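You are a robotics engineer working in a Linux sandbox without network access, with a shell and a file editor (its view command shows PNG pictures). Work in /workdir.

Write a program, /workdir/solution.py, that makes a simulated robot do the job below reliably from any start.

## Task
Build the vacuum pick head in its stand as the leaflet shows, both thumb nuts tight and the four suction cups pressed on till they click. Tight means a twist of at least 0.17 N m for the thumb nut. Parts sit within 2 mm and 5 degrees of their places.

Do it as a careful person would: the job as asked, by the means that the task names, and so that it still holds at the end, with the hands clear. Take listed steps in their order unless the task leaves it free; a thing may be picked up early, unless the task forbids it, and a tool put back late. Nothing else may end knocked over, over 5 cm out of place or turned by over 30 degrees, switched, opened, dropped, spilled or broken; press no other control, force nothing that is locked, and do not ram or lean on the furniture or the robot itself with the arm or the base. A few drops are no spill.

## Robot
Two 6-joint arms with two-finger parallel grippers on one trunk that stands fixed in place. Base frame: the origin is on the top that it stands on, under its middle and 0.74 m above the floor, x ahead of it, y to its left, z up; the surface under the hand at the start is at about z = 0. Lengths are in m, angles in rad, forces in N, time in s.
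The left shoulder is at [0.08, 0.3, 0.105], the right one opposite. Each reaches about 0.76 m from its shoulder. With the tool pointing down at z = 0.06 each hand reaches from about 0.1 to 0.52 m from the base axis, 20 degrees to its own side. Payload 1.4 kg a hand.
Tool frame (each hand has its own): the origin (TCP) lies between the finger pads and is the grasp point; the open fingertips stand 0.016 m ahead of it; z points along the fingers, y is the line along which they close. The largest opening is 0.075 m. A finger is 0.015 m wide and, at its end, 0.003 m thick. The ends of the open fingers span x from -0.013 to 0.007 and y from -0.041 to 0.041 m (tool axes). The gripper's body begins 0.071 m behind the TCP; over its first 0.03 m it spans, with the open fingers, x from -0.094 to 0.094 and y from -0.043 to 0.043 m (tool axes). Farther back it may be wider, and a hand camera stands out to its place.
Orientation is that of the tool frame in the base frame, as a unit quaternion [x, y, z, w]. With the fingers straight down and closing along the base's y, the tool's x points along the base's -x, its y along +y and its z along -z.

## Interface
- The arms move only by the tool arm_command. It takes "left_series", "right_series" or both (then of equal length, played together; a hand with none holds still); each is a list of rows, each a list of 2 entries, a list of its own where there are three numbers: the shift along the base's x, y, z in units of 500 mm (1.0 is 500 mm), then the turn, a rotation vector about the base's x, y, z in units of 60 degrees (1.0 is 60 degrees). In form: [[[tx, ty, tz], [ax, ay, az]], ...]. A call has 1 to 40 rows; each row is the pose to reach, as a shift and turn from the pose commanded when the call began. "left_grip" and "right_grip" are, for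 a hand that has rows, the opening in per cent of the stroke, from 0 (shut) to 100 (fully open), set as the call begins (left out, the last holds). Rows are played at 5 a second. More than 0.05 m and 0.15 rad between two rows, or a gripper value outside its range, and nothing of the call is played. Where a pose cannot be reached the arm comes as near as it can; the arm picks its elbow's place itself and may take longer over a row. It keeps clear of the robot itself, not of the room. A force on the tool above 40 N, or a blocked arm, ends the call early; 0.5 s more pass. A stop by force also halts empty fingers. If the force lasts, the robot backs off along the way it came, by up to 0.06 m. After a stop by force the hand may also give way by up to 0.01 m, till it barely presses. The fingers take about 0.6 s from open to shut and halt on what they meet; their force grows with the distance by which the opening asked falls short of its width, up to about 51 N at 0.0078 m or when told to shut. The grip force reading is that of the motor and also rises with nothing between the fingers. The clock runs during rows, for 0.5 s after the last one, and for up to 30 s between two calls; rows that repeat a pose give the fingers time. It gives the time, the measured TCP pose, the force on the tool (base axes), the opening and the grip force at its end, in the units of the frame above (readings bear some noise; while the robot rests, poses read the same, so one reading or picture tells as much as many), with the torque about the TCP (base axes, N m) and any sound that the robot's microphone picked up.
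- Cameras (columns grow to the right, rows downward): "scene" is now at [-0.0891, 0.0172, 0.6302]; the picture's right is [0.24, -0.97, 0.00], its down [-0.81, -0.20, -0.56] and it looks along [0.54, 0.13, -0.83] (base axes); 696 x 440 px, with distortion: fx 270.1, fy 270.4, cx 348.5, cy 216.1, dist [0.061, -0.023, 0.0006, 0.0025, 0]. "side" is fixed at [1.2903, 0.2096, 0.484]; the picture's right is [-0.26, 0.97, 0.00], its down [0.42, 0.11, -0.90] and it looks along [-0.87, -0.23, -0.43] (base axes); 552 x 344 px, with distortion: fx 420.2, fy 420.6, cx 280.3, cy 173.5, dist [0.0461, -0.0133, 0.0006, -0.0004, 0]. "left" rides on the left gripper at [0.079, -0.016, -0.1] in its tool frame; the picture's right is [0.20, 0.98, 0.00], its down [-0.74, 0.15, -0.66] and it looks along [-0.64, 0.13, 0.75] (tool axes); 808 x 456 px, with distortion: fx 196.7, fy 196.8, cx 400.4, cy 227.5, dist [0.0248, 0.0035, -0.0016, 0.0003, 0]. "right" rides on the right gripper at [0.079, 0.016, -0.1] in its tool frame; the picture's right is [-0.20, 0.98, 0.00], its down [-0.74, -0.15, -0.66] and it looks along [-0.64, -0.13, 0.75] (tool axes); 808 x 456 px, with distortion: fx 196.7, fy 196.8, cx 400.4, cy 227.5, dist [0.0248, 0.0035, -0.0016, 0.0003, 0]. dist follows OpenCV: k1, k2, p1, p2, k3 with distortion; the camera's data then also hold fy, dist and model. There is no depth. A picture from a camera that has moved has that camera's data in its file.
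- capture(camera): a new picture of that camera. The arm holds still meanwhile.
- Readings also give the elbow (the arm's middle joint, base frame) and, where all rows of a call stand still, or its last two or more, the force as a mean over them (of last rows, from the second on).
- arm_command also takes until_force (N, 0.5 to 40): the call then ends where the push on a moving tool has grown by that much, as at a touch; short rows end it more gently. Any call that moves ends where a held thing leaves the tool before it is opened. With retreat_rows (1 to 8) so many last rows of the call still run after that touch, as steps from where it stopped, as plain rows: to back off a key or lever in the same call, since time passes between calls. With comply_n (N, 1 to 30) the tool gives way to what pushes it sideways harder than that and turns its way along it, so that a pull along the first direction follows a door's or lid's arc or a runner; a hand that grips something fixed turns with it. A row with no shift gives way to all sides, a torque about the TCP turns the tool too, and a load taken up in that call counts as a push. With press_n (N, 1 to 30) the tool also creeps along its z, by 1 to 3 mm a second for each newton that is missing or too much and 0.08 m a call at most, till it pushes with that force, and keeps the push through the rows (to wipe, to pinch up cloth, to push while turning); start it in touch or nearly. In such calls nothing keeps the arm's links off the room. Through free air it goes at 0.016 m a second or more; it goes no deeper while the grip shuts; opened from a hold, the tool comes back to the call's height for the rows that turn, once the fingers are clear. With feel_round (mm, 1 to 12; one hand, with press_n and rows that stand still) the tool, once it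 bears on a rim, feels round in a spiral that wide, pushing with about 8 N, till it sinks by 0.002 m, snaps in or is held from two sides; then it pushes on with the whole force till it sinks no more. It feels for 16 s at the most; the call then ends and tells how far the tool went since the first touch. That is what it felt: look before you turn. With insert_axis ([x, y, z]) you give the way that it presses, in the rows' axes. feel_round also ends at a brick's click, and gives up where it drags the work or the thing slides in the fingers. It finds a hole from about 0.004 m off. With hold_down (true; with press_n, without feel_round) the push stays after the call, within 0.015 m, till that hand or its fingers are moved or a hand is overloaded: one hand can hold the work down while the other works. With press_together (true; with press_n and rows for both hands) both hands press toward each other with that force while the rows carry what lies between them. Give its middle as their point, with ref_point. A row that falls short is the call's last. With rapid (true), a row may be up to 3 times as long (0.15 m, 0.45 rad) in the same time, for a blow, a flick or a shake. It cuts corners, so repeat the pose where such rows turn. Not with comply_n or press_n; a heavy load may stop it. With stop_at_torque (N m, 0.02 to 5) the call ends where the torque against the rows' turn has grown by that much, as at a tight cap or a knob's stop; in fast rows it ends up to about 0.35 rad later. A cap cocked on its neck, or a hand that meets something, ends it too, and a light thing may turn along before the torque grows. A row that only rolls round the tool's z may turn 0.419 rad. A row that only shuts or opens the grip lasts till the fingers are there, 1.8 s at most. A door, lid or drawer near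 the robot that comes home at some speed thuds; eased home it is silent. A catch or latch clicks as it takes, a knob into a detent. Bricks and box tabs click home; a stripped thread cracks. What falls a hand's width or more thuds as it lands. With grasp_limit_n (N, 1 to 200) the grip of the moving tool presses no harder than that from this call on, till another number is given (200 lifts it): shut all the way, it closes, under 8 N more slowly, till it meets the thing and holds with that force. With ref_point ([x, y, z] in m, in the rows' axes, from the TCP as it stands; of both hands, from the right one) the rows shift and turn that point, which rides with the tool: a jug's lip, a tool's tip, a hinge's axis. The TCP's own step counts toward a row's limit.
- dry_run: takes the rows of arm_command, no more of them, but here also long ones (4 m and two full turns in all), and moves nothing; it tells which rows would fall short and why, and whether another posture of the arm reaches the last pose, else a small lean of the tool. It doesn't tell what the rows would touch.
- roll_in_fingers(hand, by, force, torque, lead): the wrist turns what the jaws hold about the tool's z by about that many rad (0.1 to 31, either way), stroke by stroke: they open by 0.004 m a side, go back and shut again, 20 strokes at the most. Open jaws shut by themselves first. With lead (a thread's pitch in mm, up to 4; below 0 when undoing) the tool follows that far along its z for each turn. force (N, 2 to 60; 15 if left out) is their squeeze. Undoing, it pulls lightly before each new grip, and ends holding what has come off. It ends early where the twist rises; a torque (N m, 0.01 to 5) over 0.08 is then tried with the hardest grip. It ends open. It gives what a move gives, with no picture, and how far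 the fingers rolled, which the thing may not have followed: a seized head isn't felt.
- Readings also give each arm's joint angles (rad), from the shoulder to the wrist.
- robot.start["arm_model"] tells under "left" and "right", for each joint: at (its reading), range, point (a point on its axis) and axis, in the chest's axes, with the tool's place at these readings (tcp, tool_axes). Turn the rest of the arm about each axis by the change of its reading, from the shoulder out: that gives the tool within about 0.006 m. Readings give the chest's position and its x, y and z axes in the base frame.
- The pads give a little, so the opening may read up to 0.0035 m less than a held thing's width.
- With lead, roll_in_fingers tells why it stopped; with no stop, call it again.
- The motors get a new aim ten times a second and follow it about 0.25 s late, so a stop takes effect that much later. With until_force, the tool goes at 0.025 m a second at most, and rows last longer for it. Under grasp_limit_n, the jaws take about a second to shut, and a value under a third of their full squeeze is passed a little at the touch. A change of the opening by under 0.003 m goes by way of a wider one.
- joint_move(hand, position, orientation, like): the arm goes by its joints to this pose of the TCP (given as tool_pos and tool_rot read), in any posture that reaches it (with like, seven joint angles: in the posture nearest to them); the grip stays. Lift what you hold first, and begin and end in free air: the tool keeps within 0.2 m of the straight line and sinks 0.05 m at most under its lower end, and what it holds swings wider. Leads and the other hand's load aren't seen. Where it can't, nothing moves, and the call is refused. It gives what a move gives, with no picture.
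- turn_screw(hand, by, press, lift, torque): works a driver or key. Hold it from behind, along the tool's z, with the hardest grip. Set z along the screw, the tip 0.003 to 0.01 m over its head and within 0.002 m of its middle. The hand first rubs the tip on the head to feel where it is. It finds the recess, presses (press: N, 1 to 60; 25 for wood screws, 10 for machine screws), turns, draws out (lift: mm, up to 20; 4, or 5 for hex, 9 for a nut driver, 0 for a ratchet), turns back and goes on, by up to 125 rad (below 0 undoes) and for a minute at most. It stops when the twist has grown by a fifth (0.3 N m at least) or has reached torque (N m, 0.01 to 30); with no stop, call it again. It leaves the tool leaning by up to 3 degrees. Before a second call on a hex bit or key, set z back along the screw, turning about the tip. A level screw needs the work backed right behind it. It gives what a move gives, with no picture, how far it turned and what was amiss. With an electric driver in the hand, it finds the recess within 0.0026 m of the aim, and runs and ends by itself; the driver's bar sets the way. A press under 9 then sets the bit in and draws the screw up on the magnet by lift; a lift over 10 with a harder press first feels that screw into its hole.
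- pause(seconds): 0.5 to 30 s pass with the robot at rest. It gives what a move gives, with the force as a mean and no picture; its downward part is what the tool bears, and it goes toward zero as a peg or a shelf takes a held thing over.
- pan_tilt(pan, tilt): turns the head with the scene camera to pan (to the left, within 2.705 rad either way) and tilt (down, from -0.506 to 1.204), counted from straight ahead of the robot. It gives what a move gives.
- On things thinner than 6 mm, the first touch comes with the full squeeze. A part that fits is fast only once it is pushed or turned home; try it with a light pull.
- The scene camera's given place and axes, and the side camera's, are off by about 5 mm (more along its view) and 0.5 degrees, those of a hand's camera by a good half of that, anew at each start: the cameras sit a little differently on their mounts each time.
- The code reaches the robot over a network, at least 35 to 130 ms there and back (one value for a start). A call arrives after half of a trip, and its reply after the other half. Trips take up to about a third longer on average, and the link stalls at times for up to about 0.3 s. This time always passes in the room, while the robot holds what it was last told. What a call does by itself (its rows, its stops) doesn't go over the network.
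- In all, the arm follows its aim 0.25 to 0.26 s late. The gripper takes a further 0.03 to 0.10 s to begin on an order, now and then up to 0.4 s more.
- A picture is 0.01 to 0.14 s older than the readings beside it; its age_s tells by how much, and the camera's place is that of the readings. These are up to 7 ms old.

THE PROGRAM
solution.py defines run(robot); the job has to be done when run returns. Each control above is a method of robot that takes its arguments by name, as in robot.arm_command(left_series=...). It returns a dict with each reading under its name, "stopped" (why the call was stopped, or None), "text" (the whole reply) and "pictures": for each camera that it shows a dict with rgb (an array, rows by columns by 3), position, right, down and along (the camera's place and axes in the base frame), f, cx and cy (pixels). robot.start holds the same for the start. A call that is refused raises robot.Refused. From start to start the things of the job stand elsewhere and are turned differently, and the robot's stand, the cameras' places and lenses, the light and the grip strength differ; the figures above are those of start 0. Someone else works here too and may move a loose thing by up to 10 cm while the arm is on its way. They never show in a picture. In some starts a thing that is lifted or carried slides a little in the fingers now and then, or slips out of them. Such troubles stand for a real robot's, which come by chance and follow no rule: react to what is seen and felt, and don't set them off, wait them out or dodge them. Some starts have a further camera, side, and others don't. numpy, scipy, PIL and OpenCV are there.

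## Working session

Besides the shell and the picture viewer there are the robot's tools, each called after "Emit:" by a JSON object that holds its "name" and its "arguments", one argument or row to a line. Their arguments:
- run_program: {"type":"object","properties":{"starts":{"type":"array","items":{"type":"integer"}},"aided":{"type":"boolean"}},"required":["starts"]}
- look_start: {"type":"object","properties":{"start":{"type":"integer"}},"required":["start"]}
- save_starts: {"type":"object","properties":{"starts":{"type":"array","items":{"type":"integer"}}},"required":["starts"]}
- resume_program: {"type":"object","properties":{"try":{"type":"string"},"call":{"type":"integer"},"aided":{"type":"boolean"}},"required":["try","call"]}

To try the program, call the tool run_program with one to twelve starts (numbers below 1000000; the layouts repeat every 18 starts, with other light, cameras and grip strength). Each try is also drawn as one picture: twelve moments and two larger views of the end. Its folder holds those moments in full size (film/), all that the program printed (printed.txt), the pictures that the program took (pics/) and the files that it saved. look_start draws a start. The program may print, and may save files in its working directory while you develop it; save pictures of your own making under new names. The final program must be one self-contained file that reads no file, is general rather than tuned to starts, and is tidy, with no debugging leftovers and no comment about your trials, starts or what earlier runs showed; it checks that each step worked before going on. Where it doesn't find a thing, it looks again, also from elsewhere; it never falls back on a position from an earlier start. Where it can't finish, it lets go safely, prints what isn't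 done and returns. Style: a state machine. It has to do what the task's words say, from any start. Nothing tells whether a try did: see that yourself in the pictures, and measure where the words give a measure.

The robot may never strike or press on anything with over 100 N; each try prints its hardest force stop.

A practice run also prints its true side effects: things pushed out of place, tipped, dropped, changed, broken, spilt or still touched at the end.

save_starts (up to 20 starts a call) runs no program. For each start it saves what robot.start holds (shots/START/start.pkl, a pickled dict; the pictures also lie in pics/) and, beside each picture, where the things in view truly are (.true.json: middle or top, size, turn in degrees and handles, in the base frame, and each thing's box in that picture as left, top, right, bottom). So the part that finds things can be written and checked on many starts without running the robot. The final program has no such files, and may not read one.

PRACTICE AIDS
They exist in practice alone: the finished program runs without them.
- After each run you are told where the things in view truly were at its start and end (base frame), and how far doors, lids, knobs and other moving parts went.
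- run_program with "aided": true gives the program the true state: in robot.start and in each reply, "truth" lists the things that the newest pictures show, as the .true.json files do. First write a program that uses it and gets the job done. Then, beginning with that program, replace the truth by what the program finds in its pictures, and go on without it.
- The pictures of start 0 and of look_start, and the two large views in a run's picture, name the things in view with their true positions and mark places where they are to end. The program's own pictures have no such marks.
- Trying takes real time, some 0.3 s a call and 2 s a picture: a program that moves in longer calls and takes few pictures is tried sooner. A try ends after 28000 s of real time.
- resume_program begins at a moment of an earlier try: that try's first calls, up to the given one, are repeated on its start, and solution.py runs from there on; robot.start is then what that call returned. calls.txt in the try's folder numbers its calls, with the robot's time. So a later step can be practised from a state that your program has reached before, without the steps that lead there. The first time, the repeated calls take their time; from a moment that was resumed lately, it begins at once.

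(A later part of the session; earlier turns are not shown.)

```bash
cd /workdir/runs/019_start0; n=$(grep -n "=== choose" trace.txt | head -1 | cut -d: -f1); tail -n +$n trace.txt | cut -c1-250
```

```text
=== choose #9 t16 real58
carry bar left 7.39 [-0.07   0.     0.016] 65 0 0.0 None
=== take #9 t16 real62
  #10 t36 r n8 p[214.9 -299.4 199.4] dq[-203 6 -1 9 -12 -12] lag[-12 3 -18 9 -14 -3] F[-1 3 -5] w74.9
  #12 t47 l n39 p[661.0 6.8 124.1] dq[2317 958 -712 -981 462 241] lag[0 29 -24 -19 12 8] F[-12 8 -2] w48.0
  #13 LOOK l True sup0.92 z2.7 jump[-4.2 -1.5 -5.9][2.4 0.7 0.9]  cpu1.1
      sees bar s0.87 at[768.0 15.5 34.0] up[0.0 0.0] yaw-0.4 x[-0.5 0.1 0.0 0.0 0.0 -2.7] true[770 18 45] yaw-180.0 tilt0 err[-2.0 -2.5 0.0]
  #14 t50 l n5 p[675.5 17.7 94.9] dq[-47 24 67 -127 -58 5] lag[-3 24 10 -12 -9 11] F[2 -2 4] w48.0
      miss[1.1 1.5 -3.5] [-0.0 0.1 0.1]
  #15 LOOK l True sup0.85 z1.9 jump[-0.5 -2.1 0.3][-0.0 0.0 0.1] ba0.8 cpu1.3
      sees bar s0.78 at[766.8 14.9 34.0] up[0.0 0.0] yaw-0.3 x[-0.6 0.0 0.0 0.0 0.0 -3.3] true[770 18 45] yaw-180.0 tilt0 err[-3.2 -3.1 0.0]
  #16 t54 l n7 p[686.3 13.6 62.4] dq[-7 88 -38 -50 -7 -11] lag[-7 17 6 -33 -12 -10] F[-13 7 0] w48.0
      miss[0.1 -1.7 0.0] [0.2 0.2 0.0]
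  #17 LOOK l True sup0.77 z1.8 jump[0.7 -1.0 -0.2][0.0 0.1 -0.3] ba0.7 ba1.0 cpu0.6
      sees bar s0.96 at[767.4 14.7 34.0] up[0.0 0.0] yaw-0.3 x[-0.6 0.0 0.0 0.0 0.0 -2.7] true[770 18 45] yaw-180.0 tilt0 err[-2.6 -3.3 0.0]
  #18 t55 l n2 p[687.6 14.8 63.8] dq[-1 -5 8 -8 15 0] lag[-3 16 3 -8 18 -8] F[-5 2 1] w48.0
      nudge[-0.2 -2.7 0.8] -> [0.4 -0.3 2.5] [0.4 -0.2 0.4]
  #19 t56 l n2 p[687.7 14.9 62.6] dq[0 2 2 -3 -0 -4] lag[-4 26 1 -5 14 -4] F[2 -2 3] w48.0
      nudge[0.4 -0.3 2.5] -> [0.5 -0.1 1.2] [0.6 -0.2 0.4]
  #20 LOOK l True sup0.75 z1.6 jump[1.2 -0.0 0.4][-0.0 -0.1 0.1] ba0.7 ba1.0 cpu0.8
      sees bar s0.95 at[767.8 14.6 34.0] up[0.0 0.0] yaw-0.4 x[-0.6 -0.0 0.0 0.0 0.0 -2.3] true[770 18 45] yaw-180.0 tilt0 err[-2.2 -3.4 0.0]
  #21 t58 l n2 p[687.4 16.3 60.2] dq[-1 -5 15 -2 5 13] lag[-4 24 -5 26 7 12] F[-0 -0 1] w48.0
      nudge[1.2 -0.1 1.6] -> [-0.3 1.4 -1.2] [0.5 0.1 0.9]
  #22 t60 l n2 p[689.0 14.9 62.8] dq[1 -1 3 -16 -7 -4] lag[-4 20 -7 -8 -15 -13] F[-5 3 2] w48.0
      nudge[-0.3 1.4 -1.2] -> [1.4 -0.1 1.5] [-0.0 -0.6 0.8]
  #23 t61 l n2 p[688.6 13.4 61.8] dq[-2 1 -3 5 -14 -3] lag[-3 18 -5 25 -3 -13] F[-1 -0 1] w48.0
      nudge[1.4 -0.1 1.5] -> [0.9 -1.8 0.5] [-0.1 -0.3 0.1]
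  #24 t62 l n2 p[686.9 15.6 59.2] dq[0 0 0 14 10 -2] lag[-3 18 -5 15 17 -8] F[-2 1 1] w48.0
      nudge[0.9 -1.8 0.5] -> [-0.9 0.6 -2.3] [0.5 0.4 0.3]
  #25 LOOK l True sup0.83 z1.3 jump[1.0 -0.0 0.0][0.1 -0.0 0.1] ba0.9 ba1.0 cpu0.6
      sees bar s0.98 at[768.1 14.7 34.0] up[0.0 0.0] yaw-0.4 x[-0.7 -0.1 0.0 0.0 0.0 -2.0] true[770 18 45] yaw-180.0 tilt0 err[-1.9 -3.3 0.0]
  #26 t64 l n5 p[687.0 16.1 58.9] dq[-1 -6 13 -6 -2 1] lag[-3 18 -5 15 15 -8] F[-2 1 0] w35.9 {'grasp_limit_n': 200}
  #27 LOOK l True sup0.76 z3.0 jump[0.3 -1.1 0.3][0.2 0.0 -0.1] ba0.9 ba0.7 cpu0.7
      sees bar s0.74 at[768.0 14.7 34.0] up[0.0 0.0] yaw-0.4 x[-0.7 -0.1 0.0 0.0 0.0 -2.3] true[771 19 45] yaw180.0 tilt0 err[-3.0 -4.3 0.0]
  #28 t68 l n8 p[674.8 18.7 94.6] dq[11 -95 39 62 16 11] lag[5 -79 -18 -71 36 12] F[13 -7 -5] w35.9
      miss[2.0 3.8 -4.5] [0.2 -0.0 0.6]
  #29 LOOK l True sup0.89 z5.5 jump[0.9 0.7 -4.7][0.2 0.3 0.2] ba0.8 ba1.0 cpu1.3
      held bar s0.97 at[750.4 21.1 51.8] up[9.9 -0.7] yaw0.7 x[-5.9 -0.2 -12.7 -8.7 169.3 -3.5] true[756 25 63] yaw-179.0 tilt10 err[-3.7 -4.0 -0.4]
=== bring #29 t68 real136
  #30 t77 l n31 p[446.0 48.8 133.3] dq[289 -874 1448 -820 311 39] lag[3 10 9 -44 12 5] F[0 0 2] w35.9
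  #31 LOOK l True sup0.70 z4.4 jump[-2.2 -0.9 -0.1][-0.4 -0.5 0.5] ba0.5 cpu1.6
      held bar s0.49 at[521.3 47.7 112.4] up[0.7 5.9] yaw0.9 x[-11.6 -0.3 -15.8 -14.5 285.7 -5.1] true[524 50 96] yaw180.0 tilt19 err[-2.6 -1.2 27.3]
  #32 t81 l n9 p[440.8 44.6 109.1] dq[35 127 90 -349 64 -113] lag[0 17 9 -25 -3 -11] F[-2 0 3] w35.9
      miss[5.8 -5.0 27.3] [-4.7 -4.6 1.2]
  #33 LOOK l True sup0.81 z4.4 jump[0.9 -0.8 1.7][-0.4 -0.2 0.1] ba0.8 cpu1.4
      held bar s0.76 at[518.5 43.2 72.1] up[11.8 5.2] yaw0.6 x[-23.1 0.1 -38.6 -10.4 577.7 0.2] true[526 47 83] yaw-179.0 tilt12 err[-5.3 -2.8 -0.2]
=== insert #33 t81 real166
  #34 t84 l n2 p[432.3 50.2 103.0] dq[17 73 102 -323 -2 -130] lag[1 8 4 -95 13 -33] F[0 -1 2] w35.9
      nudge[7.0 -9.5 31.8 3.0 -7.7 -5.7] -> [-0.6 -2.3 23.1 -1.9 -3.8 1.8] [-3.8 6.8 -0.2]
  #35 LOOK l True sup0.88 z3.6 jump[0.7 -1.5 1.5][0.0 -0.1 -0.1] ba0.9 cpu1.5
      held bar s0.93 at[510.1 47.4 68.2] up[9.7 3.1] yaw-0.4 x[-27.8 0.6 -41.6 1.2 629.5 1.2] true[518 49 80] yaw179.0 tilt9 err[-6.0 -1.1 -1.0]
  #36 t86 l n2 p[428.8 48.0 110.7] dq[18 62 26 -223 2 -106] lag[-17 48 6 -37 -6 -20] F[-6 0 12] w36.0
      nudge[-2.2 -4.7 25.0 -3.2 -5.5 -5.4] -> [-4.7 -5.4 30.5 -4.5 -7.7 15.2] [-2.9 4.9 -0.8]
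  #37 t88 l n2 p[425.3 42.3 112.7] dq[24 43 -12 -91 11 -100] lag[-29 100 10 54 -5 -4] F[-16 6 27] w35.6
      nudge[-4.7 -5.4 30.5 -4.5 -7.7 15.2] -> [-7.4 -9.9 32.1 -7.1 -12.3 23.3] [0.1 2.8 -0.8]
  #38 t89 l n2 p[425.4 42.3 109.8] dq[-1 8 -0 -2 -4 -2] lag[-41 109 14 56 -50 -2] F[-16 5 28] w35.6
      nudge[-7.4 -9.9 32.1 -7.1 -12.3 23.3] -> [-7.4 -9.7 29.3 -7.1 -12.1 19.7] [0.4 3.0 -0.7]
  #39 t90 l n2 p[425.8 40.5 108.3] dq[-2 7 -3 -1 -10 -5] lag[-47 108 18 57 -49 3] F[-18 4 30] w35.6
      nudge[-7.4 -9.7 29.3 -7.1 -12.1 19.7] -> [-6.9 -11.4 27.8 -6.8 -15.2 18.3] [0.9 3.0 -1.2]
  #40 LOOK l True sup0.82 z5.2 jump[0.5 -1.2 3.2][-0.8 -0.4 0.0] ba0.8 cpu1.3
      held bar s0.81 at[501.7 38.1 71.1] up[14.2 -0.0] yaw-1.5 x[-40.1 0.4 -50.2 -7.9 833.6 -0.8] true[509 39 89] yaw179.0 tilt13 err[-4.5 -0.9 -7.3]
  #41 arm_command !! stopped in row 3 (left hand): the force on the tool passed its limit at 41 N (the readings are from after the stop); the commanded pose is now the measured one ['stopped in row 3 (left hand): the force on the tool passed its limi
insert: stopped in row 3 (left hand): the force on the tool passed its limit at 41 N (the readings are from after the stop); the commanded pose is now the measured one
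=== recover #41 t92 real195
=== END None #41 t92 real195
  left foot [1.1 -1.7 -1.7 -0.6 -2.9 -0.3] off [15.9 1.9 2.7 29.6 45.2 -3.0] lag [-10 15 8 13 -8 -2 5 7 4 -5 5 -0]
  right foot [0.0 0.0 0.0 0.0 0.0 0.0] off [0.0 0.0 0.0 0.0 0.0 0.0] lag [-4 0 -2 -0 -4 3 2 -1 0 -1 -1 -1]
```

```bash
cd /workdir/runs/019_start11; n=$(grep -n "=== choose" trace.txt | head -1 | cut -d: -f1); tail -n +$n trace.txt | cut -c1-250
```

```text
=== choose #9 t15 real61
carry bar left 9.08 [0.09  0.    0.016] 50 3.141592653589793 0.0 None
=== take #9 t15 real64
  #11 t43 l n35 p[652.1 90.8 123.2] dq[2047 943 -852 -592 -245 -190] lag[4 23 -23 -11 -10 -11] F[-13 4 -2] w48.2
  #12 LOOK l True sup0.84 z3.0 jump[-2.6 2.2 -1.5][-2.8 2.3 0.7]  cpu1.2
      sees bar s0.90 at[739.6 18.2 34.0] up[0.0 0.0] yaw144.5 x[0.1 -0.1 0.0 0.0 0.0 -0.8] true[739 22 45] yaw144.0 tilt0 err[0.6 -3.8 0.0]
  #13 t46 l n5 p[650.1 81.9 95.4] dq[34 -32 168 -153 62 -38] lag[3 -30 3 -11 9 -12] F[15 -4 2] w48.2
      miss[-1.0 0.5 -4.7] [0.4 0.4 -0.1]
  #14 LOOK l True sup0.84 z2.4 jump[-0.2 0.3 -2.0][0.1 0.2 -0.0] ba0.9 cpu0.6
      sees bar s0.88 at[739.7 17.9 34.0] up[0.0 0.0] yaw144.4 x[0.1 -0.2 0.0 0.0 0.0 -1.1] true[739 22 45] yaw144.0 tilt0 err[0.7 -4.1 0.0]
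  #15 t48 l n2 p[651.2 81.0 93.9] dq[-1 4 -4 -5 -9 4] lag[3 -35 3 -21 -12 12] F[6 -1 -1] w48.2
      nudge[-2.2 1.6 -3.7] -> [-1.0 0.4 -3.2] [0.1 0.3 -0.2]
  #16 t50 l n6 p[659.9 77.1 64.8] dq[3 50 28 -83 11 7] lag[7 30 1 -15 9 12] F[0 1 3] w48.2
      miss[-0.4 2.4 0.8] [0.1 0.1 0.2]
  #17 LOOK l True sup0.77 z1.8 jump[-0.3 0.3 0.9][0.1 -0.1 -0.1] ba0.9 ba0.7 cpu1.1
      sees bar s0.71 at[739.3 17.0 34.0] up[0.0 0.0] yaw144.2 x[0.1 -0.2 0.0 0.0 0.0 -1.2] true[739 22 45] yaw144.0 tilt0 err[0.3 -5.0 0.0]
  #18 t52 l n2 p[659.9 74.7 60.0] dq[-1 12 1 -12 -17 5] lag[5 24 -4 -16 -15 11] F[-9 3 -1] w48.2
      nudge[-0.7 3.5 2.6] -> [-0.6 0.6 -3.0] [-0.5 0.3 -0.2]
  #19 t53 l n2 p[660.7 73.8 62.9] dq[-0 -3 -1 -5 -4 -9] lag[5 -33 -3 -8 -12 -9] F[1 -0 -2] w48.2
      nudge[-0.6 0.6 -3.0] -> [0.4 -0.3 -0.1] [-0.6 -0.2 -0.5]
  #20 LOOK l True sup0.73 z3.5 jump[-0.8 0.3 -2.0][0.2 0.2 -0.0] ba0.7 cpu1.2
      sees bar s0.74 at[739.4 16.7 34.0] up[0.0 0.0] yaw144.2 x[0.1 -0.2 0.0 0.0 0.0 -1.6] true[739 22 45] yaw144.0 tilt0 err[0.4 -5.3 0.0]
  #21 t56 l n5 p[660.6 73.9 61.4] dq[-0 1 -3 -1 -1 -1] lag[4 -33 -3 -8 -14 -8] F[8 -2 -0] w35.8 {'grasp_limit_n': 200}
  #22 LOOK l True sup0.74 z1.0 jump[-0.6 0.1 -0.0][0.0 0.1 -0.0] ba0.8 cpu0.7
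      sees bar s0.78 at[739.4 16.7 34.0] up[0.0 0.0] yaw144.2 x[0.1 -0.2 0.0 0.0 0.0 -1.8] true[739 22 45] yaw144.0 tilt0 err[0.4 -5.3 0.0]
  #23 t59 l n8 p[649.3 80.2 101.8] dq[-10 -73 -22 96 -10 -7] lag[-5 -70 -60 -77 -32 -9] F[1 -2 -8] w35.7
      miss[-0.9 -1.1 0.5] [-0.1 -0.1 -0.2]
  #24 LOOK l True sup0.84 z5.5 jump[-2.0 -2.1 -2.0][-0.0 0.4 -0.2] ba0.9 cpu0.8
      held bar s0.87 at[722.7 21.4 63.3] up[4.0 -3.9] yaw143.0 x[3.4 -0.1 -8.9 -22.5 -94.3 -3.1] true[722 26 64] yaw143.0 tilt11 err[1.5 -5.4 10.3]
=== bring #24 t59 real126
  #25 t67 l n30 p[393.7 80.3 119.3] dq[442 -981 1378 -466 776 705] lag[-13 0 3 -60 116 7] F[-1 -2 1] w35.9
  #26 LOOK l True sup0.52 z5.5 jump[-5.7 2.7 -1.3][1.1 0.4 -0.9] ba0.6 cpu1.4
      held bar s0.56 at[489.4 71.8 110.8] up[-9.9 3.8] yaw174.9 x[-2.3 2.9 7.0 -38.9 50.7 -29.8] true[475 68 62] yaw172.0 tilt25 err[12.5 4.5 59.6]
  #27 t71 l n8 p[406.0 78.8 124.3] dq[-50 61 -107 79 -54 77] lag[-32 22 -11 59 48 9] F[-6 1 -2] w35.9
      miss[18.9 -30.3 37.0] [-7.1 -7.4 -2.0]
  #28 LOOK l True sup0.49 z2.1 jump[0.1 -0.2 1.1][-0.0 -0.1 -0.0] ba0.5 cpu1.7
      held bar s0.53 at[507.2 72.1 113.7] up[-7.4 7.3] yaw178.5 x[-1.9 3.0 7.0 -38.0 50.6 -30.7] true[490 65 66] yaw173.0 tilt28 err[15.7 8.5 58.6]
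=== insert #28 t71 real154
  #29 t74 l n2 p[404.4 78.9 118.4] dq[0 17 -8 25 -4 19] lag[-31 17 -0 101 106 4] F[-3 -1 -2] w35.6
      nudge[20.2 -38.2 66.7 21.9 -33.2 42.8] -> [18.5 -36.1 54.3 19.5 -32.7 35.4] [-6.9 -6.0 -1.4]
  #30 LOOK l False sup0.45 z2.4 jump[-0.7 0.0 0.1][0.1 0.1 -0.0] ba0.4 cpu1.7
      held bar s0.38 at[504.4 73.4 103.7] up[-5.7 6.8] yaw179.0 x[-1.9 3.0 7.0 -38.0 50.6 -30.7] true[489 65 63] yaw174.0 tilt25 err[14.3 9.7 51.6]
insert: the bar isn't where it was thought to be
=== recover #30 t74 real163
=== END None #30 t74 real163
  left foot [1.3 0.6 2.0 -10.9 -11.1 0.3] off [-13.3 16.2 12.5 6.6 -44.9 31.2] lag [-14 8 3 10 13 -3 3 4 -0 3 2 -1]
  right foot [0.0 0.0 0.0 0.0 0.0 0.0] off [0.0 0.0 0.0 0.0 0.0 0.0] lag [0 -3 3 -2 -1 4 0 1 1 1 -0 -2]
```

```bash
cd /workdir/runs/019_start1; n=$(grep -n "=== choose" trace.txt | head -1 | cut -d: -f1); tail -n +$n trace.txt | grep -v "miss\[" | cut -c1-230
```

```text
=== choose #9 t16 real48
carry bar right 4.67 [-0.04   0.     0.006] 62 0 0.0 None
=== take #9 t16 real49
  #11 t50 r n50 p[676.8 -57.7 107.5] dq[689 1577 -1017 -1079 140 75] lag[6 27 -11 -5 7 6] F[-3 -2 2] w47.9
  #12 LOOK r True sup0.78 z3.3 jump[6.0 -13.5 -4.0][1.9 1.5 -3.0] ba0.8 ba0.6 cpu1.9
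      sees bar s0.61 at[735.1 -32.4 34.0] up[0.0 0.0] yaw13.5 x[-0.0 0.3 0.0 0.0 0.0 -6.7] true[727 -20 45] yaw-165.0 tilt0 err[8.1 -12.4 0.0]
  #13 t54 r n5 p[672.6 -46.2 86.9] dq[50 -4 90 -105 31 -39] lag[4 -29 19 -23 8 -12] F[10 5 0] w47.9
  #14 LOOK r True sup0.68 z4.6 jump[-0.0 1.7 -2.9][-0.2 0.1 0.1] ba0.8 ba0.7 cpu1.5
      sees bar s0.74 at[734.6 -31.3 34.0] up[0.0 0.0] yaw13.8 x[0.1 0.1 0.0 0.0 0.0 -3.4] true[727 -20 45] yaw-165.0 tilt0 err[7.6 -11.3 0.0]
  #15 t57 r n2 p[672.4 -45.8 84.0] dq[-1 -3 7 -4 6 -2] lag[3 -20 6 -22 14 -8] F[3 1 0] w47.9
      nudge[-2.3 1.4 -1.9] -> [-2.4 0.1 -1.9] [-0.7 0.5 -0.3]
  #16 t58 r n2 p[674.2 -46.0 86.4] dq[0 -0 0 -11 6 0] lag[3 -20 6 -19 10 -8] F[5 1 -0] w47.9
      nudge[-2.4 0.1 -1.9] -> [-0.5 -0.2 0.6] [-0.5 -0.1 -0.6]
  #17 t60 r n7 p[683.9 -42.0 49.6] dq[-9 92 -29 -51 -27 -3] lag[-8 24 -12 -29 -12 -10] F[-13 -5 1] w47.9
  #18 LOOK r True sup0.79 z3.5 jump[0.6 1.6 0.3][-0.1 -0.2 0.0] ba0.8 ba1.0 cpu0.9
      sees bar s0.95 at[735.2 -32.1 34.0] up[0.0 0.0] yaw13.8 x[-0.0 -0.0 0.0 0.0 0.0 -2.1] true[727 -20 45] yaw-165.0 tilt0 err[8.2 -12.1 0.0]
  #19 t62 r n2 p[686.8 -42.5 52.9] dq[-1 -3 4 -16 18 1] lag[-5 23 -11 -14 17 -10] F[-6 -3 1] w47.9
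      nudge[-2.7 3.4 -2.0] -> [-0.2 1.2 1.2] [-0.5 -0.4 -0.5]
  #20 t63 r n2 p[687.1 -42.6 53.3] dq[-0 0 -0 -2 1 -0] lag[-4 20 -10 -12 18 -10] F[-6 -2 1] w47.9
      nudge[-0.2 1.2 1.2] -> [0.2 1.1 1.6] [-0.5 -0.5 -0.6]
  #21 t64 r n2 p[686.9 -44.4 52.6] dq[0 0 -1 6 9 -0] lag[-5 20 -9 14 9 -10] F[-8 -2 0] w47.9
      nudge[0.2 1.1 1.6] -> [-0.0 -0.8 0.9] [-0.8 -0.4 -1.0]
  #22 t65 r n2 p[686.1 -43.9 51.3] dq[-0 1 -0 5 -9 -2] lag[-4 19 -9 7 -12 -8] F[-10 -4 -0] w47.9
      nudge[-0.0 -0.8 0.9] -> [-1.0 -0.3 -0.5] [-0.9 -0.1 -0.7]
  #23 LOOK r True sup0.78 z2.1 jump[0.7 0.2 -0.1][-0.0 -0.1 -0.0] ba0.7 ba1.0 cpu0.6
      sees bar s0.96 at[735.3 -31.9 34.0] up[0.0 0.0] yaw13.8 x[-0.1 -0.1 0.0 0.0 0.0 -1.4] true[727 -20 45] yaw-165.0 tilt0 err[8.3 -11.9 0.0]
  #24 t68 r n5 p[686.5 -43.7 51.5] dq[-1 -3 5 -3 -2 1] lag[-5 19 -9 7 -10 -8] F[-7 -4 0] w36.0 {'grasp_limit_n': 200}
  #25 LOOK r True sup0.80 z1.9 jump[0.5 0.2 -0.3][-0.1 0.0 0.1] ba0.8 ba1.0 cpu0.8
      sees bar s0.96 at[735.4 -31.9 34.0] up[0.0 0.0] yaw13.9 x[-0.2 -0.1 0.0 0.0 0.0 -1.2] true[727 -20 45] yaw-165.0 tilt0 err[8.4 -11.9 0.0]
  #26 t71 r n8 p[672.0 -50.0 81.4] dq[6 -96 39 79 9 4] lag[8 -81 -12 -90 22 10] F[13 6 -5] w35.8
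  #27 LOOK r True sup0.76 z4.2 jump[-2.2 0.5 -4.6][-0.4 0.7 0.1] ba0.8 ba0.9 cpu0.8
      held bar s0.94 at[717.3 -38.8 57.2] up[2.7 1.7] yaw13.3 x[-0.4 0.1 -0.7 9.7 16.7 3.2] true[712 -28 68] yaw-165.0 tilt3 err[5.8 -10.5 0.2]
=== bring #27 t71 real132
  #28 t76 r n15 p[482.3 53.0 88.3] dq[448 -304 479 -11 575 433] lag[0 -11 -14 -94 61 7] F[0 0 -2] w35.8
  #29 LOOK r True sup0.77 z4.1 jump[-1.8 5.7 -4.3][-0.0 0.0 0.4] st0.6 ba1.0 cpu0.8
      held bar s0.96 at[529.9 58.6 66.2] up[0.7 -0.1] yaw0.1 x[-0.6 0.1 -1.0 9.8 22.2 2.4] true[523 63 77] yaw-179.0 tilt1 err[7.0 -4.4 0.2]
  #30 t79 r n4 p[486.1 51.1 77.4] dq[-17 7 23 -36 11 -0] lag[-4 -6 -12 -90 63 -1] F[-1 1 -1] w35.8
  #31 LOOK r True sup0.71 z0.6 jump[0.7 0.4 -0.2][-0.1 -0.0 -0.1] st0.4 ba1.0 cpu0.8
      held bar s0.99 at[536.4 50.1 59.9] up[0.2 -0.0] yaw-1.3 x[-0.6 0.1 -1.1 10.0 23.3 2.3] true[530 55 71] yaw-180.0 tilt1 err[6.4 -4.9 -0.1]
=== insert #31 t79 real155
  #32 t81 r n2 p[484.3 49.1 75.0] dq[5 -4 6 13 -0 5] lag[5 -8 -18 -65 57 8] F[-2 -4 -3] w35.8
      nudge[1.8 -1.0 1.2 1.8 -1.6 0.6] -> [-0.9 -3.6 -0.6 -1.0 -4.2 -2.9] [-0.6 0.7 -0.2]
  #33 LOOK r True sup0.66 z1.0 jump[0.4 0.6 -0.3][-0.1 0.0 -0.0] st0.4 ba1.0 cpu0.8
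      held bar s0.99 at[534.0 48.1 56.8] up[0.8 0.7] yaw-1.4 x[-0.6 0.1 -1.2 10.0 23.8 2.2] true[528 52 68] yaw180.0 tilt1 err[6.2 -3.8 -0.2]
  #34 t83 r n2 p[484.8 49.8 75.3] dq[-0 -3 6 -10 -4 2] lag[3 -9 -19 -95 19 11] F[-2 -3 -1] w35.8
      nudge[-0.5 -3.0 0.1 -0.6 -3.7 -2.4] -> [-0.4 -2.8 0.6 -0.4 -3.6 -1.2] [-0.3 0.6 -0.3]
  #35 t84 r n2 p[484.6 52.1 75.4] dq[-0 -1 0 -5 -12 4] lag[3 -11 -19 -99 24 8] F[-2 -1 -2] w35.8
      nudge[-0.4 -2.8 0.6 -0.4 -3.6 -1.2] -> [-0.5 -0.5 0.8 -0.5 -0.1 -1.5] [0.3 0.7 0.1]
  #36 t85 r n2 p[485.0 52.6 75.8] dq[1 1 -0 -3 2 0] lag[2 -12 -19 -96 61 8] F[-1 -1 -2] w35.8
      nudge[-0.5 -0.5 0.8 -0.5 -0.1 -1.5] -> [-0.1 0.0 1.0 -0.1 0.4 -0.9] [0.5 0.6 0.1]
  #37 LOOK r True sup0.71 z2.3 jump[0.1 1.2 -0.8][-0.0 0.2 0.2] st0.4 ba1.0 cpu0.8
      held bar s0.97 at[534.5 52.9 57.0] up[0.8 -0.5] yaw-0.9 x[-0.6 0.0 -1.2 10.2 24.5 2.1] true[529 57 68] yaw-180.0 tilt1 err[5.6 -4.2 -0.0]
  #38 t87 r n2 p[485.2 51.5 75.5] dq[-0 -3 6 -3 14 -4] lag[2 -12 -19 -88 59 -15] F[-2 -3 -2] w35.8
      nudge[-0.3 1.3 0.3 -0.3 2.2 -2.3] -> [-0.2 -0.8 0.6 -0.2 -1.4 -1.0] [0.3 0.5 -0.2]
  #39 t88 r n2 p[485.5 52.1 75.8] dq[-1 0 0 -5 -7 -8] lag[3 -12 -19 -94 24 -10] F[-2 -3 -2] w35.8
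      nudge[-0.2 -0.8 0.6 -0.2 -1.4 -1.0] -> [0.2 -0.3 0.9 0.2 0.1 -0.5] [0.2 0.4 0.1]
  #40 LOOK r True sup0.65 z1.2 jump[0.3 0.4 -0.3][-0.2 0.2 0.1] st0.4 ba1.0 cpu0.8
      held bar s0.97 at[535.2 51.5 57.6] up[0.7 -0.0] yaw-0.9 x[-0.6 0.0 -1.3 10.2 25.1 1.9] true[529 56 69] yaw-179.0 tilt1 err[6.3 -4.5 -0.4]
  #41 t90 r n2 p[485.4 52.0 75.5] dq[-0 -3 5 -3 0 4] lag[3 -13 -19 -88 64 11] F[-1 -2 -3] w35.8
      nudge[0.4 -0.0 0.7 0.5 0.8 -1.4] -> [0.1 -0.5 0.7 0.1 0.3 -1.1] [0.1 0.6 0.2]
  #42 LOOK r True sup0.68 z1.9 jump[0.4 1.2 -0.1][0.1 -0.0 0.1] st0.4 ba1.0 cpu0.8
      held bar s0.97 at[535.3 52.3 57.7] up[0.6 -0.2] yaw-0.8 x[-0.6 0.0 -1.3 10.2 25.7 1.9] true[529 57 69] yaw-179.0 tilt0 err[6.4 -4.7 -0.3]
  #43 t92 r n2 p[485.6 51.8 75.7] dq[0 -3 5 -0 9 6] lag[2 -13 -19 -55 59 10] F[-1 -2 -3] w35.8
      nudge[0.5 0.6 0.7 0.5 1.6 -1.3] -> [0.2 -0.5 0.8 0.2 -0.8 -0.8] [0.2 0.5 -0.1]
  #44 t93 r n2 p[485.6 51.6 75.2] dq[0 1 -0 1 -4 -1] lag[2 -13 -19 -63 21 9] F[-1 -2 -2] w35.8
      nudge[0.2 -0.5 0.8 0.2 -0.8 -0.8] -> [0.2 -0.7 0.3 0.2 -0.9 -1.4] [0.2 0.6 -0.1]
  #45 t94 r n2 p[485.1 52.6 74.7] dq[-1 -1 1 -0 -8 1] lag[3 -13 -20 -62 28 12] F[-2 -2 -3] w35.8
      nudge[0.2 -0.7 0.3 0.2 -0.9 -1.4] -> [-0.4 0.1 0.0 -0.4 1.0 -2.4] [0.4 0.8 0.3]
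  #46 t95 r n2 p[484.6 51.4 73.8] dq[1 1 -2 9 8 7] lag[1 -14 -19 -71 61 6] F[-1 -3 -3] w35.8
      nudge[-0.4 0.1 0.0 -0.4 1.0 -2.4] -> [-0.9 -0.9 -0.8 -0.9 -1.2 -3.8] [0.2 1.0 -0.1]
insert: the hand doesn't come to its place
=== recover #46 t95 real202
=== END None #46 t95 real202
  left foot [0.0 0.0 0.0 0.0 0.0 0.0] off [0.0 0.0 0.0 0.0 0.0 0.0] lag [4 -2 -0 4 4 -2 -2 -2 0 -2 -4 -1]
  right foot [2.4 -1.8 0.6 -4.4 2.2 -0.2] off [-12.5 2.6 1.4 11.3 12.4 58.6] lag [-1 -3 -2 -3 3 -1 -1 1 -1 -2 4 0]
```

```bash
cd /workdir/runs/019_start17; n=$(grep -n "=== choose" trace.txt | head -1 | cut -d: -f1); tail -n +$n trace.txt | grep -v "miss\[" | head -75 | cut -c1-210
```

```text
=== choose #9 t15 real48
carry bar left 6.64 [-0.088  0.     0.027] 62 -1.5707963267948966 0.0 None
=== take #9 t15 real48
  #10 t41 l n29 p[690.3 308.2 135.9] dq[1657 744 -409 -1024 -400 -239] lag[2 24 -20 -15 -13 -11] F[-12 -1 -2] w20.0
  #11 LOOK l True sup0.76 z4.2 jump[-4.6 7.4 -4.9][2.7 1.0 -0.3] ba0.9 cpu1.2
      sees bar s0.85 at[731.3 383.5 34.0] up[0.0 0.0] yaw69.6 x[0.3 -0.6 0.0 0.0 0.0 -16.0] true[738 375 45] yaw-111.0 tilt0 err[-6.7 8.5 0.0]
  #12 t44 l n5 p[691.5 307.3 106.9] dq[8 24 75 -127 -16 59] lag[7 18 21 -25 -11 9] F[-0 1 2] w20.0
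  #13 LOOK l True sup0.79 z6.1 jump[-0.7 1.4 0.6][-0.2 0.3 0.6] ba0.9 cpu0.8
      sees bar s0.86 at[730.7 385.1 34.0] up[0.0 0.0] yaw70.0 x[0.2 0.0 0.0 0.0 0.0 -6.3] true[738 375 45] yaw-111.0 tilt0 err[-7.3 10.1 0.0]
  #14 t46 l n2 p[690.9 305.9 103.9] dq[0 7 4 -8 -20 -7] lag[4 20 10 -21 -12 -12] F[-3 -1 2] w20.0
      nudge[-0.9 3.1 0.6] -> [-0.9 -0.0 -3.0] [-0.7 0.8 -0.6]
  #15 t48 l n6 p[691.6 307.5 74.1] dq[2 16 103 -136 21 -5] lag[9 24 12 -15 14 -8] F[-0 2 3] w20.0
  #16 LOOK l True sup0.77 z2.3 jump[-0.8 0.7 -0.1][0.2 0.2 -0.0] ba0.7 ba0.9 cpu0.7
      sees bar s0.87 at[730.3 385.4 34.0] up[0.0 0.0] yaw69.8 x[0.1 0.1 0.0 0.0 0.0 -6.4] true[738 375 45] yaw-111.0 tilt0 err[-7.7 10.4 0.0]
  #17 t50 l n2 p[691.1 306.3 73.7] dq[1 2 1 -5 -11 11] lag[5 25 11 -17 -15 10] F[-1 0 3] w20.0
      nudge[-0.1 2.3 1.2] -> [0.2 0.1 0.9] [-0.2 -0.1 -0.2]
  #18 LOOK l True sup0.75 z2.1 jump[-0.5 -0.2 0.4][-0.1 0.2 -0.0] ba0.6 ba0.8 cpu0.6
      sees bar s0.84 at[730.2 385.3 34.0] up[0.0 0.0] yaw69.7 x[0.1 0.2 0.0 0.0 0.0 -6.5] true[738 375 45] yaw-111.0 tilt0 err[-7.8 10.3 0.0]
  #19 t52 l n5 p[690.9 305.8 73.5] dq[1 1 -0 -2 0 -1] lag[4 24 11 -17 -15 12] F[-7 -1 2] w7.2 {'grasp_limit_n': 200}
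  #20 LOOK l True sup0.73 z1.5 jump[-0.4 -0.1 0.2][0.0 0.1 0.0] ba0.7 ba0.8 cpu0.6
      sees bar s0.82 at[730.0 385.2 34.0] up[0.0 0.0] yaw69.8 x[0.1 0.2 0.0 0.0 0.0 -6.7] true[738 374 45] yaw-111.0 tilt0 err[-8.0 11.2 0.0]
  #21 t56 l n8 p[688.8 304.6 104.7] dq[3 -22 -103 149 1 3] lag[3 -78 -47 -87 -7 -27] F[0 1 -10] w7.2
  #22 LOOK l True sup0.80 z5.0 jump[-1.4 0.8 -4.7][-0.3 0.7 0.0] ba0.9 cpu1.2
      held bar s0.90 at[724.2 383.0 48.9] up[3.1 1.7] yaw69.8 x[-1.2 0.7 -9.1 12.7 22.6 1.1] true[734 373 59] yaw-110.0 tilt3 err[-9.2 10.3 0.9]
=== bring #22 t56 real108
  #23 t64 l n28 p[324.2 220.7 121.8] dq[51 -1400 1410 79 -301 -269] lag[3 -13 -7 -130 -25 -44] F[-1 1 -1] w7.2
  #24 LOOK l True sup0.83 z4.3 jump[-0.4 4.1 0.5][0.1 -1.0 -0.2] ba0.8 cpu1.4
      held bar s0.85 at[393.6 280.3 76.6] up[-1.5 0.6] yaw45.0 x[-1.2 0.3 -9.5 -6.3 27.1 -2.0] true[399 270 87] yaw-135.0 tilt1 err[-5.7 10.4 0.5]
  #25 t67 l n4 p[325.3 219.2 106.8] dq[46 36 29 -55 56 41] lag[4 -6 -13 -121 2 -30] F[-1 3 0] w7.1
  #26 LOOK l True sup0.84 z3.5 jump[0.3 0.1 0.3][-0.1 0.0 0.1] ba0.9 cpu1.0
      held bar s0.86 at[392.9 276.3 59.1] up[0.6 0.4] yaw45.9 x[-1.1 0.3 -9.6 -7.9 28.3 -2.0] true[399 267 70] yaw-134.0 tilt1 err[-6.0 9.3 0.1]
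=== insert #26 t67 real134
  #27 t69 l n2 p[326.1 219.2 104.4] dq[2 12 1 -4 -7 -16] lag[0 -10 -13 -128 -27 -48] F[-1 0 -1] w7.1
      nudge[-1.7 0.9 1.1 -3.0 2.2 -1.0] -> [-1.4 1.0 -1.6 -1.6 1.2 -3.3] [-0.1 0.7 0.1]
  #28 LOOK l True sup0.84 z2.8 jump[-0.4 -0.3 0.5][0.1 -0.2 -0.2] ba0.9 cpu1.0
      held bar s0.87 at[393.7 275.3 57.3] up[0.5 0.0] yaw45.1 x[-1.1 0.3 -9.6 -8.8 28.8 -2.5] true[399 265 68] yaw-134.0 tilt2 err[-5.2 10.3 0.3]
  #29 t71 l n2 p[327.1 218.8 105.9] dq[0 0 1 -12 0 8] lag[2 -11 -14 -121 -23 -25] F[-0 1 -1] w7.1
      nudge[-1.8 0.8 -0.1 -1.2 0.2 -1.4] -> [0.0 0.6 1.0 0.3 0.3 0.3] [-0.2 0.1 -0.1]
  #30 t72 l n2 p[327.0 218.7 105.8] dq[-0 0 0 0 0 2] lag[2 -11 -14 -119 -22 -26] F[0 1 -1] w7.1
      nudge[0.0 0.6 1.0 0.3 0.3 0.3] -> [-0.2 0.4 0.9 -0.0 0.3 -0.1] [-0.2 0.2 -0.1]
  #31 LOOK l True sup0.82 z1.7 jump[-0.5 -0.2 -0.1][-0.1 0.1 -0.1] ba0.9 cpu1.0
      held bar s0.87 at[394.6 274.8 58.0] up[0.4 0.4] yaw45.2 x[-1.0 0.3 -9.7 -9.6 29.3 -2.7] true[400 265 69] yaw-134.0 tilt1 err[-5.3 9.9 -0.0]
  #32 t74 l n2 p[326.8 218.8 105.4] dq[3 0 1 -3 1 -10] lag[-0 -11 -15 -116 -22 -45] F[-1 -0 -2] w7.1
      nudge[-0.8 0.2 0.8 -0.5 -0.2 -0.8] -> [-0.3 0.6 0.5 0.6 -0.2 0.3] [-0.1 0.0 -0.4]
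  #33 t76 l n2 p[326.6 218.6 105.3] dq[-1 0 0 0 0 9] lag[0 -11 -15 -116 -22 -28] F[-1 0 -2] w7.1
      nudge[-0.3 0.6 0.5 0.6 -0.2 0.3] -> [-0.6 0.4 0.4 -0.0 -0.2 -0.6] [-0.2 0.2 -0.3]
  #34 t76 l n2 p[326.2 218.5 104.6] dq[0 0 2 -0 -2 2] lag[0 -11 -17 -115 -20 -51] F[-1 -1 -2] w7.1
      nudge[-0.6 0.4 0.4 -0.0 -0.2 -0.6] -> [-1.1 0.2 -0.3 -0.6 -0.3 -1.8] [-0.3 0.4 -0.2]
  #35 t78 l n2 p[326.4 218.5 104.7] dq[-0 -0 0 -2 -0 0] lag[0 -11 -17 -126 -20 -45] F[-0 0 -1] w7.1
      nudge[-1.1 0.2 -0.3 -0.6 -0.3 -1.8] -> [-1.0 0.2 -0.2 -0.4 -0.3 -1.6] [-0.3 0.3 -0.2]
  #36 LOOK l True sup0.82 z1.4 jump[-0.1 -0.1 0.5][-0.0 0.1 -0.0] ba0.9 cpu0.9
      held bar s0.86 at[394.5 274.6 57.5] up[0.4 0.4] yaw45.1 x[-1.0 0.3 -9.7 -10.1 29.5 -3.0] true[400 265 68] yaw-134.0 tilt1 err[-5.4 9.7 0.5]
  #37 t80 l n2 p[326.4 218.7 104.5] dq[2 0 2 -3 0 -12] lag[0 -12 -18 -116 -20 -44] F[-1 0 -3] w7.1
      nudge[-1.1 0.1 0.3 -0.5 -0.5 -1.3] -> [-0.7 0.6 -0.4 0.4 -0.6 -0.6] [-0.1 0.1 -0.5]
  #38 t81 l n2 p[326.3 218.6 104.8] dq[-1 -0 -1 1 -0 7] lag[1 -33 -17 -117 -19 -26] F[4 1 -3] w7.1
      nudge[-0.7 0.6 -0.4 0.4 -0.6 -0.6] -> [-0.9 0.4 -0.2 0.1 -0.6 -0.8] [-0.1 0.1 -0.5]
  #39 t82 l n2 p[326.9 218.4 105.3] dq[1 -0 1 -6 1 7] lag[1 -29 -17 -123 5 -24] F[2 2 -3] w7.1
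      nudge[-0.9 0.4 -0.2 0.1 -0.6 -0.8] -> [-0.3 0.1 0.5 0.3 -0.5 -0.6] [-0.4 0.1 -0.3]
  #40 t83 l n2 p[326.8 218.4 105.3] dq[-0 -0 0 0 2 0] lag[1 -29 -17 -119 5 -28] F[3 1 -4] w7.1
      nudge[-0.3 0.1 0.5 0.3 -0.5 -0.6] -> [-0.4 0.1 0.4 0.2 -0.5 -0.7] [-0.4 0.1 -0.3]
  #41 LOOK l True sup0.83 z2.2 jump[-0.1 0.4 0.1][-0.0 0.1 0.1] ba0.9 cpu0.9
      held bar s0.87 at[395.0 275.1 57.9] up[0.2 0.4] yaw45.1 x[-1.0 0.2 -9.7 -10.5 29.7 -3.3] true[401 265 68] yaw-134.0 tilt1 err[-5.9 10.1 0.9]
  #42 t85 l n3 p[326.3 218.7 100.4] dq[8 4 16 -19 11 4] lag[9 -11 -7 -130 13 -23] F[-1 3 0] w7.1
   push 0 [0. 0.] [8.5 7.3]
  #43 t86 l n3 p[326.7 218.7 99.5] dq[-0 2 4 -9 -1 0] lag[9 -6 6 -146 14 -24] F[-4 5 5] w7.1
   push 0 [0. 0.] [7.6 6.6]
  #44 t88 l n3 p[326.6 218.6 99.0] dq[1 -1 3 -5 2 7] lag[9 3 16 -100 15 -16] F[-4 6 7] w7.1
   push 2 [0. 0.] [7.1 5.4]
  #45 t89 l n3 p[325.9 218.6 98.1] dq[-0 -4 7 -5 0 3] lag[9 15 22 -53 17 -26] F[-4 4 10] w7.1
   push 4 [-0.  0.] [6.3 4.5]
  #46 t90 l n3 p[325.8 218.4 97.6] dq[0 -2 6 -8 -2 5] lag[16 25 30 -3 -9 -12] F[-5 6 10] w7.1
   push 6 [-0.  -1.5] [5.8 3.7]
  #47 t91 l n3 p[326.3 218.6 97.7] dq[1 1 -0 -2 4 -0] lag[8 24 28 -38 23 -28] F[-7 6 10] w7.1
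   push 6 [ 1.5 -0. ] [5.8 4. ]
  #48 t92 l n3 p[326.5 219.1 96.9] dq[-1 2 0 -0 4 -0] lag[4 23 31 -3 52 -20] F[-6 3 10] w7.1
```

```bash
cd /workdir/runs; cat /workdir/dev/util.py | head -40; ls 019_start17 | head -80 | tr '\n' ' '; python3 - <<'E'
import cv2,numpy as np
a=[cv2.imread(f) for f in ['019_start17/ov0024.jpg','019_start17/ov0041.jpg','019_start1/ov0029.jpg','019_start1/ov0042.jpg']]
im=np.vstack([np.hstack(a[:2]),np.hstack(a[2:])]);cv2.imwrite('/workdir/pics/a.png',im)
E
```

```text
import numpy as np, cv2, json, pickle, os
from PIL import Image
from scipy.spatial.transform import Rotation as Rot
def load_pic(path):
    j=json.load(open(path.replace('.png','.json')))
    p={k:(np.array(v) if isinstance(v,list) else v) for k,v in j.items()}
    p['rgb']=np.array(Image.open(path).convert('RGB'))
    return p
def K_of(p): return np.array([[p['f'],0,p['cx']],[0,p.get('fy',p['f']),p['cy']],[0,0,1.]])
def R_of(p): return np.column_stack([p['right'],p['down'],p['along']])
def rays(p,uv):
    uv=np.asarray(uv,float).reshape(-1,1,2)
    n=cv2.undistortPoints(uv,K_of(p),np.array(p['dist'],float)).reshape(-1,2)
    return np.c_[n,np.ones(len(n))]@R_of(p).T
def back(p,uv,z):
    d=rays(p,uv); o=np.array(p['position'])
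    return o+d*((z-o[2])/d[:,2])[:,None]
def crop(path,box,scale,out,rot=False):
    im=Image.open(path).convert('RGB').crop(box)
    im=im.resize((int(im.width*scale),int(im.height*scale)),Image.BICUBIC)
    if rot: im=im.rotate(180)
    im.save(out)
def montage(paths,cols,out,box=None,scale=1,rot=False,label=True):
    from PIL import ImageDraw
    ims=[]
    for p in paths:
        im=Image.open(p).convert('RGB') if isinstance(p,str) else Image.fromarray(p)
        if box: im=im.crop(box)
        if scale!=1: im=im.resize((int(im.width*scale),int(im.height*scale)),Image.BICUBIC)
        if rot: im=im.rotate(180)
        if label and isinstance(p,str): ImageDraw.Draw(im).text((3,3),os.path.basename(p),fill=(255,255,0))
        ims.append(im)
    W=max(i.width for i in ims);H=max(i.height for i in ims)
    m=Image.new('RGB',(W*cols,H*((len(ims)+cols-1)//cols)))
    for i,im in enumerate(ims): m.paste(im,((i%cols)*W,(i//cols)*H))
    m.save(out)
calls.txt ck0000.pkl ck0007.pkl ck0009.pkl ck0022.pkl ck0026.pkl ck0104.pkl film film.png log.pkl ov0011.jpg ov0013.jpg ov0016.jpg ov0018.jpg ov0020.jpg ov0022.jpg ov0024.jpg ov0026.jpg ov0028.jpg ov0031.jpg ov0036.jpg ov0041.jpg ov0050.jpg ov0052.jpg ov0054.jpg ov0059.jpg ov0069.jpg ov0071.jpg ov0073.jpg ov0078.jpg ov0082.jpg ov0087.jpg ov0102.jpg ov0104.jpg pics printed.txt solution.py trace.txt 
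```

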